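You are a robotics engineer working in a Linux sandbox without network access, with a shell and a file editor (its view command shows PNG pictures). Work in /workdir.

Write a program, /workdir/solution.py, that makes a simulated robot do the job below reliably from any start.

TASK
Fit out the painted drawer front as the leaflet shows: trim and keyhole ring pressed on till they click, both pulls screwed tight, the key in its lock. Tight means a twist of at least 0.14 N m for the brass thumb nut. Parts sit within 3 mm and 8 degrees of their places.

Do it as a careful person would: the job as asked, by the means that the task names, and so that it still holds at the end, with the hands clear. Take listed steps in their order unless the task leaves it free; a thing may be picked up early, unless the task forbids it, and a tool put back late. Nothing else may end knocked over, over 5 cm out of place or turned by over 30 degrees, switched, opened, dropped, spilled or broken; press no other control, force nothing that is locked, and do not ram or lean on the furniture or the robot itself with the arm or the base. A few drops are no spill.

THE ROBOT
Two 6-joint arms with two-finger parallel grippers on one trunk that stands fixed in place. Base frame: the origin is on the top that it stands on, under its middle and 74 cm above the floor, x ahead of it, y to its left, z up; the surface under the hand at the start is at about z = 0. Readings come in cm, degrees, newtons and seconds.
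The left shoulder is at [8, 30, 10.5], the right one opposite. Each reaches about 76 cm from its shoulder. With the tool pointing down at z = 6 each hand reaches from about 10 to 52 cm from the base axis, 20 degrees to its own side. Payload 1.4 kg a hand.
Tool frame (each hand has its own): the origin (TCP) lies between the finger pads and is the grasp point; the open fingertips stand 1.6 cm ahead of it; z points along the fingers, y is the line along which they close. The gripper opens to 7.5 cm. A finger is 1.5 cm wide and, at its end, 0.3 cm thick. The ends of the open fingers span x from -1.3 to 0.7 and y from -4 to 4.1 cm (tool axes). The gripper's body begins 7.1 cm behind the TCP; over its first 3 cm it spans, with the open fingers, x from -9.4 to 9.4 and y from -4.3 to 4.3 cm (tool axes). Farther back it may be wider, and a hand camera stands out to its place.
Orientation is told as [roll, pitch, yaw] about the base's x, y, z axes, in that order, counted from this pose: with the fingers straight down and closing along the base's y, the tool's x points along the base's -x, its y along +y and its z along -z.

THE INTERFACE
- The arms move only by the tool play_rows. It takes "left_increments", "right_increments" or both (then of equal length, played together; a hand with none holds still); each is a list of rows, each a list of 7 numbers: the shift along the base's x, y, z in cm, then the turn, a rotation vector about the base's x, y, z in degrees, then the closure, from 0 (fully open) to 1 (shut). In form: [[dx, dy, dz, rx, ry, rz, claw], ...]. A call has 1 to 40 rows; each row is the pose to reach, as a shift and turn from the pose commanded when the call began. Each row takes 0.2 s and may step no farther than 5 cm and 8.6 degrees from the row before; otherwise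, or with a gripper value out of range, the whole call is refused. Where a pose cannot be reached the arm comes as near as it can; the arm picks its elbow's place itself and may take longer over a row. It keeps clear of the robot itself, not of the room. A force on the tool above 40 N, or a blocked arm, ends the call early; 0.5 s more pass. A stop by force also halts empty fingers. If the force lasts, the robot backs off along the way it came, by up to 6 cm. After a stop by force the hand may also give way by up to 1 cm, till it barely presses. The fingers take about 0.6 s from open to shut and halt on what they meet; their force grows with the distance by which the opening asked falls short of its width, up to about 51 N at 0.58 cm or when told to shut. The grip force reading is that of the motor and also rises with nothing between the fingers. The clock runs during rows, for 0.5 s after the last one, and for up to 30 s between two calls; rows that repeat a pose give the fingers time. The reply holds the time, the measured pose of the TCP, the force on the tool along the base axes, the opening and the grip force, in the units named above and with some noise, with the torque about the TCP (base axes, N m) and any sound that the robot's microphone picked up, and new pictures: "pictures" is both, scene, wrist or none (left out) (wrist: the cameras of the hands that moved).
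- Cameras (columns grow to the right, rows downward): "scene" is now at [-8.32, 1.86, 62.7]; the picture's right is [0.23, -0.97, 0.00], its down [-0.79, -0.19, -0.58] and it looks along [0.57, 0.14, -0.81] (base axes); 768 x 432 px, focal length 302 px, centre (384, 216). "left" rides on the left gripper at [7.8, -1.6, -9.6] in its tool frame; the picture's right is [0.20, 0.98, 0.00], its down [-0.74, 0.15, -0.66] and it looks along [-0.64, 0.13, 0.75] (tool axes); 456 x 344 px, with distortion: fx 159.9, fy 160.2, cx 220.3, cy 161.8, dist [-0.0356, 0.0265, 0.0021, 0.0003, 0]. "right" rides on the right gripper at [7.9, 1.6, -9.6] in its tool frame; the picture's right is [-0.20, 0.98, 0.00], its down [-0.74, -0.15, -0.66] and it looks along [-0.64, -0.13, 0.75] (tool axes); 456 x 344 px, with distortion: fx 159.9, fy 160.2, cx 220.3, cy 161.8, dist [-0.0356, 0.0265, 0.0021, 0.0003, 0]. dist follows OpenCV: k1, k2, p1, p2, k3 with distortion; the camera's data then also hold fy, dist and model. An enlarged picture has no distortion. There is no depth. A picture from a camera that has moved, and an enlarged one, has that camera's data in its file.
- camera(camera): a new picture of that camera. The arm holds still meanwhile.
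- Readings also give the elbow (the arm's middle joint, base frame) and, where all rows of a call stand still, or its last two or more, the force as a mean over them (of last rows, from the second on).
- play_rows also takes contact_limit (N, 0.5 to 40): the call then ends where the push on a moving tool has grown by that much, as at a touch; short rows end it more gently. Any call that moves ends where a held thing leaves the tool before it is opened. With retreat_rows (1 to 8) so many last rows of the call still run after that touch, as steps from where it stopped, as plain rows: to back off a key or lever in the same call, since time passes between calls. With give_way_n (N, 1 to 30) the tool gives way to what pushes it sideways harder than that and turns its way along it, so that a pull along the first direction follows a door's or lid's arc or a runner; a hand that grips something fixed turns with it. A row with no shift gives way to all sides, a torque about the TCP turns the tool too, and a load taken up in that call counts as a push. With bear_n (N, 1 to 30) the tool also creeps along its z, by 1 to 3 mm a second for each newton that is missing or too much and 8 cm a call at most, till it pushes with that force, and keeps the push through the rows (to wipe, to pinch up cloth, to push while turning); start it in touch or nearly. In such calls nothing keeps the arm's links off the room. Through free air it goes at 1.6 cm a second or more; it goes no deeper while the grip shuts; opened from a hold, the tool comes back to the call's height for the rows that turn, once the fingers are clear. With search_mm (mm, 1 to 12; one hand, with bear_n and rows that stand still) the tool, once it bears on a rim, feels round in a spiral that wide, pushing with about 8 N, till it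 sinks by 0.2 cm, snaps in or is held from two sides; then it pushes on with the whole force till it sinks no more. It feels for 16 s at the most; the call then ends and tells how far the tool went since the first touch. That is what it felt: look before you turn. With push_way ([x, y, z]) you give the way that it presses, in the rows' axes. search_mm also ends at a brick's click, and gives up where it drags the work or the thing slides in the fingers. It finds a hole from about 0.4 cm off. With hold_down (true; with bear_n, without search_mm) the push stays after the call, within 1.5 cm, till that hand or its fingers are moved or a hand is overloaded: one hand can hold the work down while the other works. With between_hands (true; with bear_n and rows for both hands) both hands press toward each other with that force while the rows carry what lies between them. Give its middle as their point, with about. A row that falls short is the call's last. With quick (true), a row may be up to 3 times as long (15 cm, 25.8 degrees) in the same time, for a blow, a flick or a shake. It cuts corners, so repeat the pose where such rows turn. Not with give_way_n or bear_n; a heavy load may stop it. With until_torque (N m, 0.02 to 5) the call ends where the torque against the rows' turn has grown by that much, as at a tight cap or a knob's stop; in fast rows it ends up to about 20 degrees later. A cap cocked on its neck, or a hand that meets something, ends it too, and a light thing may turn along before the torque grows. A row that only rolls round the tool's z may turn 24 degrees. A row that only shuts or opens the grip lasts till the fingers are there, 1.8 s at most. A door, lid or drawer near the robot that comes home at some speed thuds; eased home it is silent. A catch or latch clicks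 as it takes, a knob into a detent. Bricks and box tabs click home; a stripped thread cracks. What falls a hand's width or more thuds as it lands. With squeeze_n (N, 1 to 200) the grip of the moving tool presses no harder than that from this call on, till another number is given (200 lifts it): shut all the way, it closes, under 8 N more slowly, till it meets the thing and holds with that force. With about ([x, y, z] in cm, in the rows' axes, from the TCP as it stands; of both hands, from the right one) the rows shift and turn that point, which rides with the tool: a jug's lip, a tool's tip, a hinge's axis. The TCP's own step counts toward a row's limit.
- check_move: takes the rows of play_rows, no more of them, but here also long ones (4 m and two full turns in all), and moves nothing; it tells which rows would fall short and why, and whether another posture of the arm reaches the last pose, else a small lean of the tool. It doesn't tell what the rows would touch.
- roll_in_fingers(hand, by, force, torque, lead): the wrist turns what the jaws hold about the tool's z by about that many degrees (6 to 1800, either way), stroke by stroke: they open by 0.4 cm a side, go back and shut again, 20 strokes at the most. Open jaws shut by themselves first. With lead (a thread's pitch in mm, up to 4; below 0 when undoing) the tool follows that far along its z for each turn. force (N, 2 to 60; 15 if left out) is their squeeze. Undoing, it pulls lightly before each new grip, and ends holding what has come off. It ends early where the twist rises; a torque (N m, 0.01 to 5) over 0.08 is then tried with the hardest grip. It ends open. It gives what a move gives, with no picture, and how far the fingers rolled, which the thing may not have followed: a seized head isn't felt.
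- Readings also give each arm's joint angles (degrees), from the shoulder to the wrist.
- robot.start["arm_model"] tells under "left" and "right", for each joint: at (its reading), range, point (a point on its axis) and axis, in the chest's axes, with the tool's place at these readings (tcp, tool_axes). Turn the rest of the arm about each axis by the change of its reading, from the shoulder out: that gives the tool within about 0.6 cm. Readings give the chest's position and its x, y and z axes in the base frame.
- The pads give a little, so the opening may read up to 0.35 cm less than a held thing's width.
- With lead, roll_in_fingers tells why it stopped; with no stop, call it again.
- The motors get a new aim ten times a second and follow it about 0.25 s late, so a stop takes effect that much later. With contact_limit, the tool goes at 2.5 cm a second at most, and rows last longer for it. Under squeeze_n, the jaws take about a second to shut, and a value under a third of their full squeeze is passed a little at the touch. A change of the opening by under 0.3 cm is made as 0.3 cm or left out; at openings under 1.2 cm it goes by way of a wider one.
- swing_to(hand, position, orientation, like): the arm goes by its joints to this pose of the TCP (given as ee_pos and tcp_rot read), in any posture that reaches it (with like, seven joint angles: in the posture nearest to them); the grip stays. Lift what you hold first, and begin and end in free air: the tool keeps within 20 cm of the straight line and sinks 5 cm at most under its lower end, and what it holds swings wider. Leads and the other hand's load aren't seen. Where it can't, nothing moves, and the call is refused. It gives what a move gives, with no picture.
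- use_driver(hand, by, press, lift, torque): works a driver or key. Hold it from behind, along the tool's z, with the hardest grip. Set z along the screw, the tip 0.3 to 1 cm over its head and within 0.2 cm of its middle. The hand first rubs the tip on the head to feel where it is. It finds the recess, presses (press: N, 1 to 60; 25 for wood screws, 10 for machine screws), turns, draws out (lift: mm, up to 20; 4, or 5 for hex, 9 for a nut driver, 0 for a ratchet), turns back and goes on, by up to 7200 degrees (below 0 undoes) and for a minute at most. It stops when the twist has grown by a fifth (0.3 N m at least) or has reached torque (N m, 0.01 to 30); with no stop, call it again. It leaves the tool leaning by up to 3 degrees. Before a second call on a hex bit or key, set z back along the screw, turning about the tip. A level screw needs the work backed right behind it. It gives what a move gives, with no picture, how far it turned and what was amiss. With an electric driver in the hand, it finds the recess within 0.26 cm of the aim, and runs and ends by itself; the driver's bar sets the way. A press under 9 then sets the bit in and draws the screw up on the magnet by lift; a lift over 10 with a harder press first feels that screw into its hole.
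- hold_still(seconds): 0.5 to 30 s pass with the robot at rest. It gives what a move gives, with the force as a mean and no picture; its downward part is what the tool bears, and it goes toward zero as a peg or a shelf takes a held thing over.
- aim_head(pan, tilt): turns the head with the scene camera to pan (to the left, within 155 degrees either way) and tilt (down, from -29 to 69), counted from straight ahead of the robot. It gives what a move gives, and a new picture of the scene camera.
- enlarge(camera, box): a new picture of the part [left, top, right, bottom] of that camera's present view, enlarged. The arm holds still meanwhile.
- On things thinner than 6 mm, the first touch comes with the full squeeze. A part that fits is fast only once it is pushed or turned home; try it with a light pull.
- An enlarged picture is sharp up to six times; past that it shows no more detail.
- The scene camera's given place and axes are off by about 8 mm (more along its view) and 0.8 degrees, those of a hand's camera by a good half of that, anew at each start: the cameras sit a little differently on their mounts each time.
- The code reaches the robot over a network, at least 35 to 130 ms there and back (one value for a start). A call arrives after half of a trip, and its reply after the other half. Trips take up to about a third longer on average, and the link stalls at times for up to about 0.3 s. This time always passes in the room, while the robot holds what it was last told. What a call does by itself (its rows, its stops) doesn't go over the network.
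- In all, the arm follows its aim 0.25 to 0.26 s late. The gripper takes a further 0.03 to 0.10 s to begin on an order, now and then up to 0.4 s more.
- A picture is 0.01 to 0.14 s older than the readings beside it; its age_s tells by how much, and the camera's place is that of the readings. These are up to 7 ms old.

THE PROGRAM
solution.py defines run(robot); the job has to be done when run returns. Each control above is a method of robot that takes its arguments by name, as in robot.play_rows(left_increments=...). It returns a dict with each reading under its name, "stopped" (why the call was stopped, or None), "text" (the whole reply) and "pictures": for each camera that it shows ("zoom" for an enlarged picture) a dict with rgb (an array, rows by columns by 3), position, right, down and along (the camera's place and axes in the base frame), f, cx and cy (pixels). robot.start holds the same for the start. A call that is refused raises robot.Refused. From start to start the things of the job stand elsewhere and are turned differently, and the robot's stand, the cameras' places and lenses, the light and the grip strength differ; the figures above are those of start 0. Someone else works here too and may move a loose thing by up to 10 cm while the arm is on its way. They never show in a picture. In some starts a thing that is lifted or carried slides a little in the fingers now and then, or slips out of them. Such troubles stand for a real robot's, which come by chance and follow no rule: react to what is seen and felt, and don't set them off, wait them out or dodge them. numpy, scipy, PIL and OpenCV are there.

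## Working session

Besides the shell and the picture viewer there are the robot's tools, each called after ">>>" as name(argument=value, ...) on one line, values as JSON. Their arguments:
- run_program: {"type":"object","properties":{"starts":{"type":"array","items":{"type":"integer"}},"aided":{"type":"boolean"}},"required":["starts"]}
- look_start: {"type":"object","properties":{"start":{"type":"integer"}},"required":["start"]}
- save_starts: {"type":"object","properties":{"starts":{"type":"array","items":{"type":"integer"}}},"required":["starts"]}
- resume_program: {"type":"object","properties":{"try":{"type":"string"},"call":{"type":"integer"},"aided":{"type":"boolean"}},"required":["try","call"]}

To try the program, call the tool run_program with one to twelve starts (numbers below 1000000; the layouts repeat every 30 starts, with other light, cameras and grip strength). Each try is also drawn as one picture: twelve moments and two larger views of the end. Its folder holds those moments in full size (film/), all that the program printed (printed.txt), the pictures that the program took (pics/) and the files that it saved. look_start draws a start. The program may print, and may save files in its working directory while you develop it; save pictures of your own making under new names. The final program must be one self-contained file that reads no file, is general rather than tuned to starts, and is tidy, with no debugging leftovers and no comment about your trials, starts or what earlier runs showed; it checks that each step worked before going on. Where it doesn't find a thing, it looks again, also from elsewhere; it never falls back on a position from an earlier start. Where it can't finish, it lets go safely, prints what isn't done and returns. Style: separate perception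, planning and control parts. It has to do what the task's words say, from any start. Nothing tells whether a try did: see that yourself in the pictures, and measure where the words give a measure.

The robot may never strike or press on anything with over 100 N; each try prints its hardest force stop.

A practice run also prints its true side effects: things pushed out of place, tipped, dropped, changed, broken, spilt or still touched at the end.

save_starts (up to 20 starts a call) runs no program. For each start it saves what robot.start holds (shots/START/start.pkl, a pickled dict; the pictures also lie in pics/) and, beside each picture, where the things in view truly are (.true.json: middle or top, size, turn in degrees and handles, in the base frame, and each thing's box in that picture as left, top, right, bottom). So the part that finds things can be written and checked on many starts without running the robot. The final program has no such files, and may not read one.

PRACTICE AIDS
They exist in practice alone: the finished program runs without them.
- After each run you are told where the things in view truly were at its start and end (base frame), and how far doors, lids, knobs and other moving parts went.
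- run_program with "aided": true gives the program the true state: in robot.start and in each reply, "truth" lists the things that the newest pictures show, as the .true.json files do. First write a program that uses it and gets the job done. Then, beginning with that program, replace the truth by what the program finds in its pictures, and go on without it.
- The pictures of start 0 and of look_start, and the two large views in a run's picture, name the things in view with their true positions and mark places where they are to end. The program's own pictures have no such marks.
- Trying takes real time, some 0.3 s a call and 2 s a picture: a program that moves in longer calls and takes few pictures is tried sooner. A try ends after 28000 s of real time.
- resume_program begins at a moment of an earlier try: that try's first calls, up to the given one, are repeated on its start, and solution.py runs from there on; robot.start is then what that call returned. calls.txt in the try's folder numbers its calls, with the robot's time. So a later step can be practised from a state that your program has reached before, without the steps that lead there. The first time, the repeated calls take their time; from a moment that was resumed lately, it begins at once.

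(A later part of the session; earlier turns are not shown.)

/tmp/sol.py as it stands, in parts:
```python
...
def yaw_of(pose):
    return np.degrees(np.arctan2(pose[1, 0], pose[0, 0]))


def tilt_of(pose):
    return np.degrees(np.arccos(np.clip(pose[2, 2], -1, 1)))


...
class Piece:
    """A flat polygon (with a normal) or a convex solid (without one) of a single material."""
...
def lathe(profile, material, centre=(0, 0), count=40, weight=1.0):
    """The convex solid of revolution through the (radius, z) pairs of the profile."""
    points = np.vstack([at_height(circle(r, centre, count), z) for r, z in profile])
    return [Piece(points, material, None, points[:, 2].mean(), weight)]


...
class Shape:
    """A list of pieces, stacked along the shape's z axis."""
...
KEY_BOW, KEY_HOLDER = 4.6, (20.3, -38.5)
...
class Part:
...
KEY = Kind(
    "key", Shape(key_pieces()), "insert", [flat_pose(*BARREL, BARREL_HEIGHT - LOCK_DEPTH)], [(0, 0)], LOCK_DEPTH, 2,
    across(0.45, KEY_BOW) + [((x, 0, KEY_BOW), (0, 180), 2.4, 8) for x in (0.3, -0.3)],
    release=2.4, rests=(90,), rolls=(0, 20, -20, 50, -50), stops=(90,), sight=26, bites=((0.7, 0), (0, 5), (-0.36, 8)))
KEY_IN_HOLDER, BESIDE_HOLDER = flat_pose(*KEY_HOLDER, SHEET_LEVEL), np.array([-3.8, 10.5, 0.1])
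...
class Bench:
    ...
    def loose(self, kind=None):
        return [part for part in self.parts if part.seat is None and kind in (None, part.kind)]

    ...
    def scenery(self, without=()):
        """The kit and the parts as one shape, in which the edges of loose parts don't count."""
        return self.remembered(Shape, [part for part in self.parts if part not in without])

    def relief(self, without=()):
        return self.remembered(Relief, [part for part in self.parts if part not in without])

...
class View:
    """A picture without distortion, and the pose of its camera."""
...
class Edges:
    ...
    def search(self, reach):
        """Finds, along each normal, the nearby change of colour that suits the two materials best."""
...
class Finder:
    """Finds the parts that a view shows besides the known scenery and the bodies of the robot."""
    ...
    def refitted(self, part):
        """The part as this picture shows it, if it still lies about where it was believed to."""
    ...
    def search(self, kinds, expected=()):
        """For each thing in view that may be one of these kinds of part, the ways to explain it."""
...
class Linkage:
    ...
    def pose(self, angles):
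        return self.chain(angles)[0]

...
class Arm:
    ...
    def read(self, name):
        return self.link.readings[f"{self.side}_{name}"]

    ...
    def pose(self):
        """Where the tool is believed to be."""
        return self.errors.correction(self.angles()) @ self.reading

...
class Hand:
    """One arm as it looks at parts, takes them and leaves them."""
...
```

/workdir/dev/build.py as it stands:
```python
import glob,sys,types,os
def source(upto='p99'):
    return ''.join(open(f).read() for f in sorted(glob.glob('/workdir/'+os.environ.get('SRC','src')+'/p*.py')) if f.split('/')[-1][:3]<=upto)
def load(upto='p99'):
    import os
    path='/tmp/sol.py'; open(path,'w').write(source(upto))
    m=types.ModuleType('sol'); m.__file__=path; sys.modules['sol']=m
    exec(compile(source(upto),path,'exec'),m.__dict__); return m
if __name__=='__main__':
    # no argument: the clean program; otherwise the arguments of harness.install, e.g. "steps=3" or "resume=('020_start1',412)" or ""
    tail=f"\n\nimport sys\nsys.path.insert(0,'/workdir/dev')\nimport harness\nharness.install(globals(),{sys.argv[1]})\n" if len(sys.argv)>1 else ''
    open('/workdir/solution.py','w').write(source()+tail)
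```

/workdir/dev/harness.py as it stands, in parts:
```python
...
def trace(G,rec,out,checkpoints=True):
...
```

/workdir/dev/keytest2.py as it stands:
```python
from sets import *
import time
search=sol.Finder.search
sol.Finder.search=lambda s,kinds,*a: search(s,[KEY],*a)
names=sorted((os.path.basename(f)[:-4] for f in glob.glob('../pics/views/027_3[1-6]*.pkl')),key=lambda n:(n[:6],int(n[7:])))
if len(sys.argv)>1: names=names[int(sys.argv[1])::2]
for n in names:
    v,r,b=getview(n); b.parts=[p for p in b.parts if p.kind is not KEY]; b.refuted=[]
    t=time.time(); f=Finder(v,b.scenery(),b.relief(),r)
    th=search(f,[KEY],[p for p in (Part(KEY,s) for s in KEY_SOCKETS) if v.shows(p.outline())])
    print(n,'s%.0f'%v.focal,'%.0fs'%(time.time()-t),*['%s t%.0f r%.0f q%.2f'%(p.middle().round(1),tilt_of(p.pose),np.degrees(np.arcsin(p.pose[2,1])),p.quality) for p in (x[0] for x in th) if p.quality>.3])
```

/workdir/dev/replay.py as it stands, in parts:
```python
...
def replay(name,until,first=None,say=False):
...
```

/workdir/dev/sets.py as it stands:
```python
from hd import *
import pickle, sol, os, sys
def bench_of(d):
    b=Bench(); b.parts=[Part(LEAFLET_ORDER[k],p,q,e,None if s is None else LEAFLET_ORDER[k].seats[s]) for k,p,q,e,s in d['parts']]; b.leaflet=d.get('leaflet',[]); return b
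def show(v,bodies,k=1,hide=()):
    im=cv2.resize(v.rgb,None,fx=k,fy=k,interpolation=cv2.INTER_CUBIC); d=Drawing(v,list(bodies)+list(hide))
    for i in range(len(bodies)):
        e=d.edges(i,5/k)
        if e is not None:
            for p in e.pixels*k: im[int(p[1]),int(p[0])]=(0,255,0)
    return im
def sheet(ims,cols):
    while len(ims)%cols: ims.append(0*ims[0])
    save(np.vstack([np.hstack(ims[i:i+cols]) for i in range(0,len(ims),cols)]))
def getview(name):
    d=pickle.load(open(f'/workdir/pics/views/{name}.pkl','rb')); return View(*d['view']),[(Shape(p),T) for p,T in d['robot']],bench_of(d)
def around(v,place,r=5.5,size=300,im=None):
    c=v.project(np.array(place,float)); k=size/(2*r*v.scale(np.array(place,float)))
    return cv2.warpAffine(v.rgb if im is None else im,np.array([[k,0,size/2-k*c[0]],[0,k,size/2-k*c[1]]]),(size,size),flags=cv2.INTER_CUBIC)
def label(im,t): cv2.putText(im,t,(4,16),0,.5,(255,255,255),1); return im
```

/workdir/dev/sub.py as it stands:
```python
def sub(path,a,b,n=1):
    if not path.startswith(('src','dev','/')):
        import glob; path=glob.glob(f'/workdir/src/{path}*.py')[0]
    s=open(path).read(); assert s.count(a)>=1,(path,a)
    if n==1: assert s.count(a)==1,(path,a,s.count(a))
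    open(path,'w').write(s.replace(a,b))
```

View /workdir/pics/o.png

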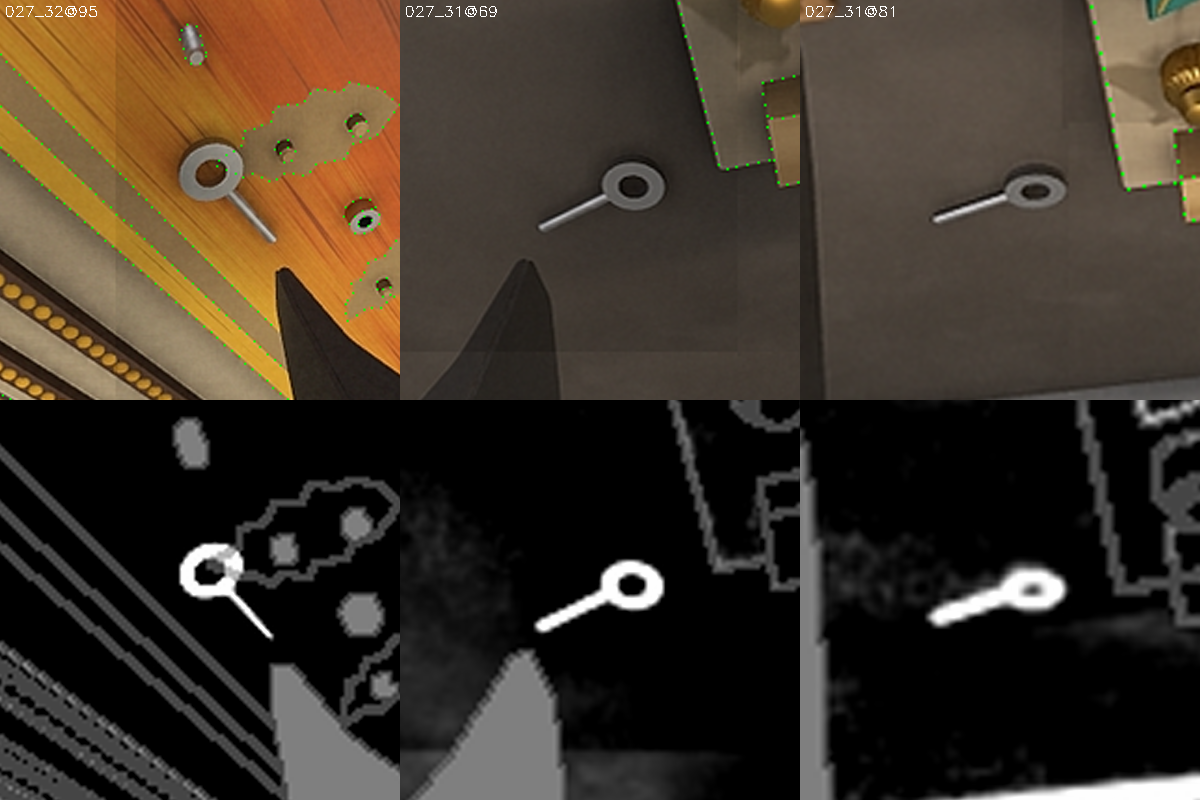

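```bash
cd /workdir/dev; cat > t2.py <<'E'
from sub import sub
sub('p25','''    return lathe([(0.12, 0), (0.23, 0.15), (0.23, KEY_BOW - 1.19)], "key") + bow
''','''    shaft = lathe([(0.12, 0), (0.23, 0.15), (0.23, KEY_BOW - 1.19)], "key")
    return shaft + [Piece(piece.points, piece.material, piece.normal, KEY_BOW) for piece in bow]
''')
E
python3 t2.py; (python3 keytest2.py 0 > /tmp/a & python3 keytest2.py 1 > /tmp/b; wait); cat /tmp/a /tmp/b | sort -t@ -k1,1 -k2,2n | sed 's/  */ /g' | cut -c5-170 | grep -v "35@1[1-9]"
```

```text
31@55 s320 1s [ 23.6 -47.2 -3.1] t91 r-1 q0.66
31@63 s867 4s [-25.4 -20. -2.2] t76 r57 q0.33 [ 23.6 -47.1 -3.1] t90 r-0 q0.74 [-27.4 -14. -2.3] t87 r-63 q0.35
31@69 s320 2s [ 23.6 -47.1 -3.1] t91 r-1 q0.58
31@75 s320 1s [ 23.6 -47.1 -3.1] t91 r-0 q0.73 [ 29.6 -25.4 2.8] t94 r-64 q0.48
31@81 s320 1s [ 23.6 -47.1 -3.1] t90 r0 q0.90
31@88 s320 0s
31@94 s320 1s
31@100 s320 1s
32@56 s320 2s [ 7. -2.2 0.2] t91 r1 q0.57 [ 0.5 -0. 1.9] t2 r0 q0.35
32@60 s648 1s [ 6.9 -2.3 0.2] t90 r-0 q0.73
32@80 s745 1s [ 4.9 -6.9 0.3] t89 r0 q0.78
32@95 s320 2s [ 3.7 -4.5 0.6] t89 r-0 q0.77 [0.4 0. 1.8] t1 r-0 q0.45
32@99 s729 2s [ 5.5 -5.8 0.5] t92 r2 q0.63
32@115 s320 1s [ 3.2 -3.9 0.3] t89 r1 q0.69 [0.4 0. 1.7] t1 r0 q0.34
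32@120 s948 2s [ 3.2 -3.9 0.2] t90 r-0 q0.79
33@55 s320 1s [ 4.2 -1.3 0.3] t88 r-0 q0.71 [ 0.4 -0. 1.7] t0 r0 q0.31
35@84 s320 1s [ 20.2 -38.6 0.9] t3 r3 q0.54
35@92 s929 2s [ 20.2 -38.6 0.9] t3 r2 q0.55
35@98 s320 1s [ 20.2 -38.6 0.9] t3 r2 q0.66
35@104 s320 1s [ 29.1 -14.6 3.1] t88 r-71 q0.44 [ 20.2 -38.5 0.9] t2 r-1 q0.52
35@202 s320 1s [ 20.2 -38.5 0.9] t3 r1 q0.62
35@226 s320 1s [ 29.6 -14.3 0.5] t86 r-63 q0.30
35@234 s929 3s
35@240 s320 1s
36@139 s320 1s [ 28.9 -24. 2.8] t96 r-65 q0.46
36@147 s945 5s
36@153 s320 1s
36@156 s693 0s
36@160 s320 2s
36@168 s320 1s
36@172 s938 1s
36@201 s935 3s
36@204 s921 2s
```

```bash
cd /workdir/dev; grep -A3 "def key_pieces" ../src_026/p25*; cat > t.py <<'E'
from sets import *
S=pickle.load(open('../pics/holder.pkl','rb')); out=[]
for d in S:
    b=bench_of(d); v=View(*d['view']); robot=[(Shape(p),T) for p,T in d['robot']]
    k=b.loose(KEY); f=Finder(v,b.scenery(k),b.relief(k),robot); p=f.refitted(Part(KEY,KEY_IN_HOLDER))
    out.append('%s %.2f y%.0f t%.0f'%(d['name'][1:],p.quality,(yaw_of(p.pose)+90)%180-90,tilt_of(p.pose)))
print(' | '.join(out))
E
SRC=src_026 python3 t.py; echo; python3 t.py
```

```text
def key_pieces():
    bow = moved(washer(1.2, 0.55, 0.5, "key", "key_face"), make_pose(rotation(90 * Y_AXIS), (-0.25, 0, KEY_BOW)))
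    return lathe([(0.12, 0), (0.23, 0.15), (0.23, KEY_BOW - 1.19)], "key") + bow

Traceback (most recent call last):
  File "/workdir/dev/t.py", line 4, in <module>
    b=bench_of(d); v=View(*d['view']); robot=[(Shape(p),T) for p,T in d['robot']]
                                               ~~~~~^^^
  File "/tmp/sol.py", line 190, in __init__
    self.points = np.vstack([p.points for p in pieces])
                                               ^^^^^^
TypeError: 'Shape' object is not iterable
Traceback (most recent call last):
  File "/workdir/dev/t.py", line 4, in <module>
    b=bench_of(d); v=View(*d['view']); robot=[(Shape(p),T) for p,T in d['robot']]
                                               ~~~~~^^^
  File "/tmp/sol.py", line 190, in __init__
    self.points = np.vstack([p.points for p in pieces])
                                               ^^^^^^
TypeError: 'Shape' object is not iterable
```

```bash
cd /workdir/dev; sed -i 's/robot=\[(Shape(p),T) for p,T in d\[.robot.\]\]/robot=d["robot"]/' t.py; SRC=src_026 python3 t.py 2>&1 | tail -3; echo; python3 t.py 2>&1 | tail -3
```

```text
25_0 0.54 y-2 t0 | 25_0 0.83 y-0 t1 | 25_5 0.66 y-0 t0 | 25_5 0.67 y-0 t1 | 25_6 0.59 y-1 t7 | 25_6 0.59 y-1 t7 | 25_6 0.46 y-5 t7 | 25_6 0.57 y-1 t7 | 25_15 0.53 y-2 t0 | 25_15 0.50 y-2 t0 | 25_16 0.62 y-1 t0 | 25_16 0.64 y-2 t1 | 25_17 0.67 y-1 t0 | 25_17 0.59 y-2 t1 | 25_18 0.65 y-1 t1 | 25_18 0.62 y-1 t1

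25_0 0.59 y0 t0 | 25_0 0.68 y-0 t0 | 25_5 0.65 y-0 t0 | 25_5 0.67 y-0 t1 | 25_6 0.66 y2 t6 | 25_6 0.66 y2 t6 | 25_6 0.66 y2 t6 | 25_6 0.66 y2 t6 | 25_15 0.56 y0 t0 | 25_15 0.62 y0 t0 | 25_16 0.56 y-1 t0 | 25_16 0.53 y-0 t0 | 25_17 0.59 y0 t1 | 25_17 0.62 y0 t1 | 25_18 0.64 y-1 t1 | 25_18 0.61 y-1 t1
```

```bash
cd /workdir/dev; cat > t.py <<'E'
from replay import *
import re,io
for name in sys.argv[1:]:
    tr=open('/workdir/runs/%s/trace.txt'%name.replace('_','_start')).read()
    n=int(re.search(r'(\d+) +\d+ +\d+ ===== key',tr).group(1)); res=[]
    fg=sol.Hand.fit_grip
    def f(s,v,g,l,t):
        r=fg(s,v,g,l,t); res.append((CUR['r'].n,t,r.match,r.pose[:3,3].copy())); return r
    sol.Hand.fit_grip=f; replay(name,n+60,n); sol.Hand.fit_grip=fg
    print(name,' '.join('%.2f%s'%(m,'' if abs(p[1])>3 else '(%.2f,%.2f)'%(p[0]-.4,p[1])) for _,t,m,p in res if t==1).replace('0.','.'))
E
(SRC=src_026 python3 t.py 026_1 026_3 026_4 026_7 026_8 026_10 026_13 026_19 2>&1 | grep -v diverged > /tmp/a & sleep 3;  python3 t.py 026_1 026_3 026_4 026_7 026_8 026_10 026_13 026_19 2>&1 | grep -v diverged > /tmp/b; wait); cat /tmp/a; echo; cat /tmp/b
```

```text
026_1 .96 .89(-.01,.20) .95(.05,-.03) .93(.10,-.07) .97(.05,-.19) .94(-.08,-.12) .95(.08,-.08) .92(-.06,.07) .94(.06,-.01) .92(.09,-.05)
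026_3 .86 .90(.20,-.16) .92(-.05,-.03) .91(-.02,-.11) .92(.11,-.00) .90(.02,.12) .90(.06,.07) .92(-.04,.02) .92(.05,-.02)
026_4 .94 .95(.34,.03) .97(-.01,-.07) .98(.02,-.09) .95(-.01,-.23) .98(-.09,-.10) .97(-.02,.07) .98(.02,.07) .98(.22,-.19) .98(.03,-.02) .97(.12,-.06) .98(.18,-.05) .97(.02,.07)
026_7 .95 .94(.09,-.03) .94(.02,-.10) .97(-.04,-.17) .96(-.09,-.04) .97(-.03,.01) .93(.07,-.03)
026_8 .96 .88(.11,.07) .94(.04,.11) .94(-.09,-.01) .96(-.03,-.09) .95(-.01,-.07) .93(.02,-.05)
026_10 .97 .94(.15,.13) .98(-.11,-.16) .97(-.11,.01) .97(.08,-.14) .96(-.06,.13) .97(.10,-.09) .98(.05,.04) .97(-.01,.09) .97(.15,.16) .97(.12,.03) .97(.04,.04) .94(.03,-.04)
026_13 .97 .95(.19,-.21) .96(-.01,-.08) .90(-.06,.06) .94(.04,-.10) .94(-.03,.04) .96(-.04,.05) .94(.10,.13) .95(.10,.09) .95(-.02,.09) .93(-.00,-.03) .95(-.02,-.02)
026_19 .84 .94(.42,-.02) .94(-.10,-.06) .93(-.08,-.06) .93(-.02,-.08) .93(.00,-.05) .92(.04,-.09) .94(.08,-.02) .94(.12,-.08)

026_1 .96 .89(-.01,.20) .95(.05,-.03) .93(.10,-.07) .97(.05,-.19) .94(-.08,-.12) .95(.08,-.08) .92(-.06,.07) .94(.06,-.01) .92(.09,-.05)
026_3 .86 .90(.20,-.16) .92(-.05,-.03) .91(-.02,-.11) .92(.11,-.00) .90(.02,.12) .90(.06,.07) .92(-.04,.02) .92(.05,-.02)
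026_4 .94 .95(.34,.03) .97(-.01,-.07) .98(.02,-.09) .95(-.01,-.23) .98(-.09,-.10) .97(-.02,.07) .98(.02,.07) .98(.22,-.19) .98(.03,-.02) .97(.12,-.06) .98(.18,-.05) .97(.02,.07)
026_7 .95 .94(.09,-.03) .94(.02,-.10) .97(-.04,-.17) .96(-.09,-.04) .97(-.03,.01) .93(.07,-.03)
026_8 .96 .88(.11,.07) .94(.04,.11) .94(-.09,-.01) .96(-.03,-.09) .95(-.01,-.07) .93(.02,-.05)
026_10 .97 .94(.15,.13) .98(-.11,-.16) .97(-.11,.01) .97(.08,-.14) .96(-.06,.13) .97(.10,-.09) .98(.05,.04) .97(-.01,.09) .97(.15,.16) .97(.12,.03) .97(.04,.04) .94(.03,-.04)
026_13 .97 .95(.19,-.21) .96(-.01,-.08) .90(-.06,.06) .94(.04,-.10) .94(-.03,.04) .96(-.04,.05) .94(.10,.13) .95(.10,.09) .95(-.02,.09) .93(-.00,-.03) .95(-.02,-.02)
026_19 
```

```bash
cd /workdir/dev; python3 t.py 026_19; grep -A14 "===== key" ../runs/026_start19/trace.txt | sed -E 's/\[ +/[/g; s/ +\]/]/g; s/([^0-9])0\.([0-9])/\1.\2/g; s/loc\[[^]]*\]//; s/ F\[.*gap/ gap/; s/  +/ /g' | cut -c1-190
```

```text
diverged 438 enlarge play_rows
026_19 
 406 402 762 ===== keyhole ring cpu 47 rss 221
 406 402 762 plan keyhole ring [21.16 39.7 -1.98] y-141 t1 q.93 left cost 4.8 take [20.97 39.81 -.25] y144 l15 -> seat [.4 0. 0.] y-90 t0 [.4 -.22 1.73] y-90 l15 .1s
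 407 408 766 travel left [20.91 39.73 5.15] y143 l16 miss [.09 0. .49] 6s
 409 408 767 measure m.83 -> keyhole ring [20.89 39.74 -2.26] y-144 t1 q.77 d [-.28 .04 -.28 -.17 1.15 -2.9]
 409 408 767 plan keyhole ring [20.89 39.74 -1.98] y-144 t1 q.77 left cost 3.3 take [20.93 39.5 -.25] y-84 l16 -> seat [.4 0. 0.] y-90 t0 [.4 -.22 1.73] y-90 l15 .0s
 411 418 776 travel left [20.8 39.57 4.94] y-82 l17 miss [-.22 .18 -.07] 11s
 413 418 777 measure m.79 -> keyhole ring [21.04 39.63 -2.24] y-144 t1 q.88 d [.15 -.11 -.25 -.1 -.32 -.37]
 413 418 777 plan keyhole ring [21.04 39.63 -1.99] y-144 t1 q.88 left cost 2.3 take [21.07 39.4 -.26] y-84 l15 -> seat [.4 0. 0.] y-90 t0 [.4 -.22 1.73] y-90 l15 .1s
 416 420 779 measure m.76 -> keyhole ring [21.05 39.61 -2.28] y-85 t0 q.88 d [.01 -.02 -.29 -.29 -.23 -.86]
 417 422 780 descend True miss [.06 -.03 -.02] gap3.97 g.1 s[0. 0. 0.]
 418 423 783 set_gap .00 [20.99 39.42 -.63] y-85 l16 gap2.45 g59.0 s[.15 -.06 .07]
 419 424 786 HEARD None stopped in row 3 (left hand): the held thing left the tool; the commanded pose is now the measured one
 419 424 786 SETBACK stopped in row 3 (left hand): the held thing left the tool; the commanded pose is now the measured one
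 419 424 786 PRINT Setback: stopped in row 3 (left hand): the held thing left the tool; the commanded pose is now the measured one
 419 424 786 BACK OFF left gap.0 g45.1 s[0. 0. 0.]
--
1055 1279 2472 ===== key cpu 175 rss 221
1056 1288 2477 travel left [-4.49 33.25 18.] y44 l28 miss [.03 -.21 .12] 9s
1056 1288 2477 plan key [20.3 -38.5 -2.] y0 t0 q1.00 right cost 5.0 take [20.3 -38.68 2.9] y90 l22 -> seat [.4 0. -1.2] y0 t0 [.4 -.18 3.7] y90 l22 .2s
1057 1292 2480 travel right [20.43 -38.72 8.4] y90 l23 miss [-.01 -.12 .09] 5s
1059 1292 2482 measure m.84 -> key [20.34 -38.5 -2.] y-2 t0 q.56 d [.04 -0. 0. -.01 .14 -2.12]
1059 1292 2482 plan key [20.34 -38.5 -2.] y-2 t0 q.56 right cost 2.9 take [20.34 -38.68 2.91] y88 l22 -> seat [.4 0. -1.2] y0 t0 [.4 -.18 3.7] y90 l22 .1s
1062 1295 2486 measure m.82 -> key [20.27 -38.5 -2.] y-2 t1 q.57 d [-.07 0. 0. -.28 .97 -.14]
1064 1299 2488 descend True miss [-.03 .12 -.17] gap1.83 g.0 s[0. 0. 0.]
1065 1300 2491 set_gap .00 [20.34 -38.55 2.72] y87 l22 gap.43 g59.6 s[-.01 .02 .01]
1068 1301 2494 watch m.80 dH [0. -.03 .01 -.62 .05 .01] m.76/.78/.00
1069 1306 2501 travel right [.42 -.22 7.94] y90 l23 miss [.02 .06 .21] 5s
1071 1306 2502 watch m.76 dH [-.01 -.01 .02 .21 .02 0.] m.88/.00/.00 err [-.36 -.49 3.87 -.76 1.09 .14]
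1074 1308 2507 watch m.74 dH [-.01 -.05 .01 -.23 .23 0.] m.91/.00/.00 err [.06 -.11 1.98 -.62 .34 .01]
1077 1311 2511 watch m.75 dH [0. .03 -.01 .36 -.07 -0.] m.88/.00/.00 err [.1 -0. 2.39 .47 -.22 .04]
1080 1313 2515 watch m.75 dH [-0. -0. .01 .01 .08 0.] m.94/.00/.00 err [-.01 -.1 2.28 -.09 .14 .1]
```

```bash
cd /workdir; cat > dev/drop_plan.txt <<'E'
{30:'Kl', 31:'Kl', 32:'Kt', 33:'Kt', 34:'Ka', 35:'Kl Kt', 36:'Kt Ka', 37:'Ls', 38:'Ss Ss', 39:'Ls Ss', 40:'Ss Ss',
41: 'Rt Pa Bt Na Kl',
42: 'Ra lt gl Pt Nt Kt',
43: 'Rl ra gt Bl Nl Ka',
44: 'St ga Pl Ba Na Kl',
45: 'Lt Rt la Nt N- Na Kt',
46: 'Sa Ra rt gt Pt Bt Ka',
47: 'La Rl ga Pa Nl N- Nt Kl',
48: 'Ss Rt Ba B- Bt Na Kt',
49: 'Sl lt gl Pt Nt N- Na Ka',
62: 'Ll Ra gt Pl Bl Nt Kl',
66: 'Ss rl ga Ba Nl N- Na Kt'}
E
cp -r src src_028; python3 dev/build.py "only={s:'LLSSRRRRlrgPPBBNNNNK' for s in range(70)},wall=7000,extra='drop'"; tail -3 solution.py
```

```text
sys.path.insert(0,'/workdir/dev')
import harness
harness.install(globals(),only={s:'LLSSRRRRlrgPPBBNNNNK' for s in range(70)},wall=7000,extra='drop')
```

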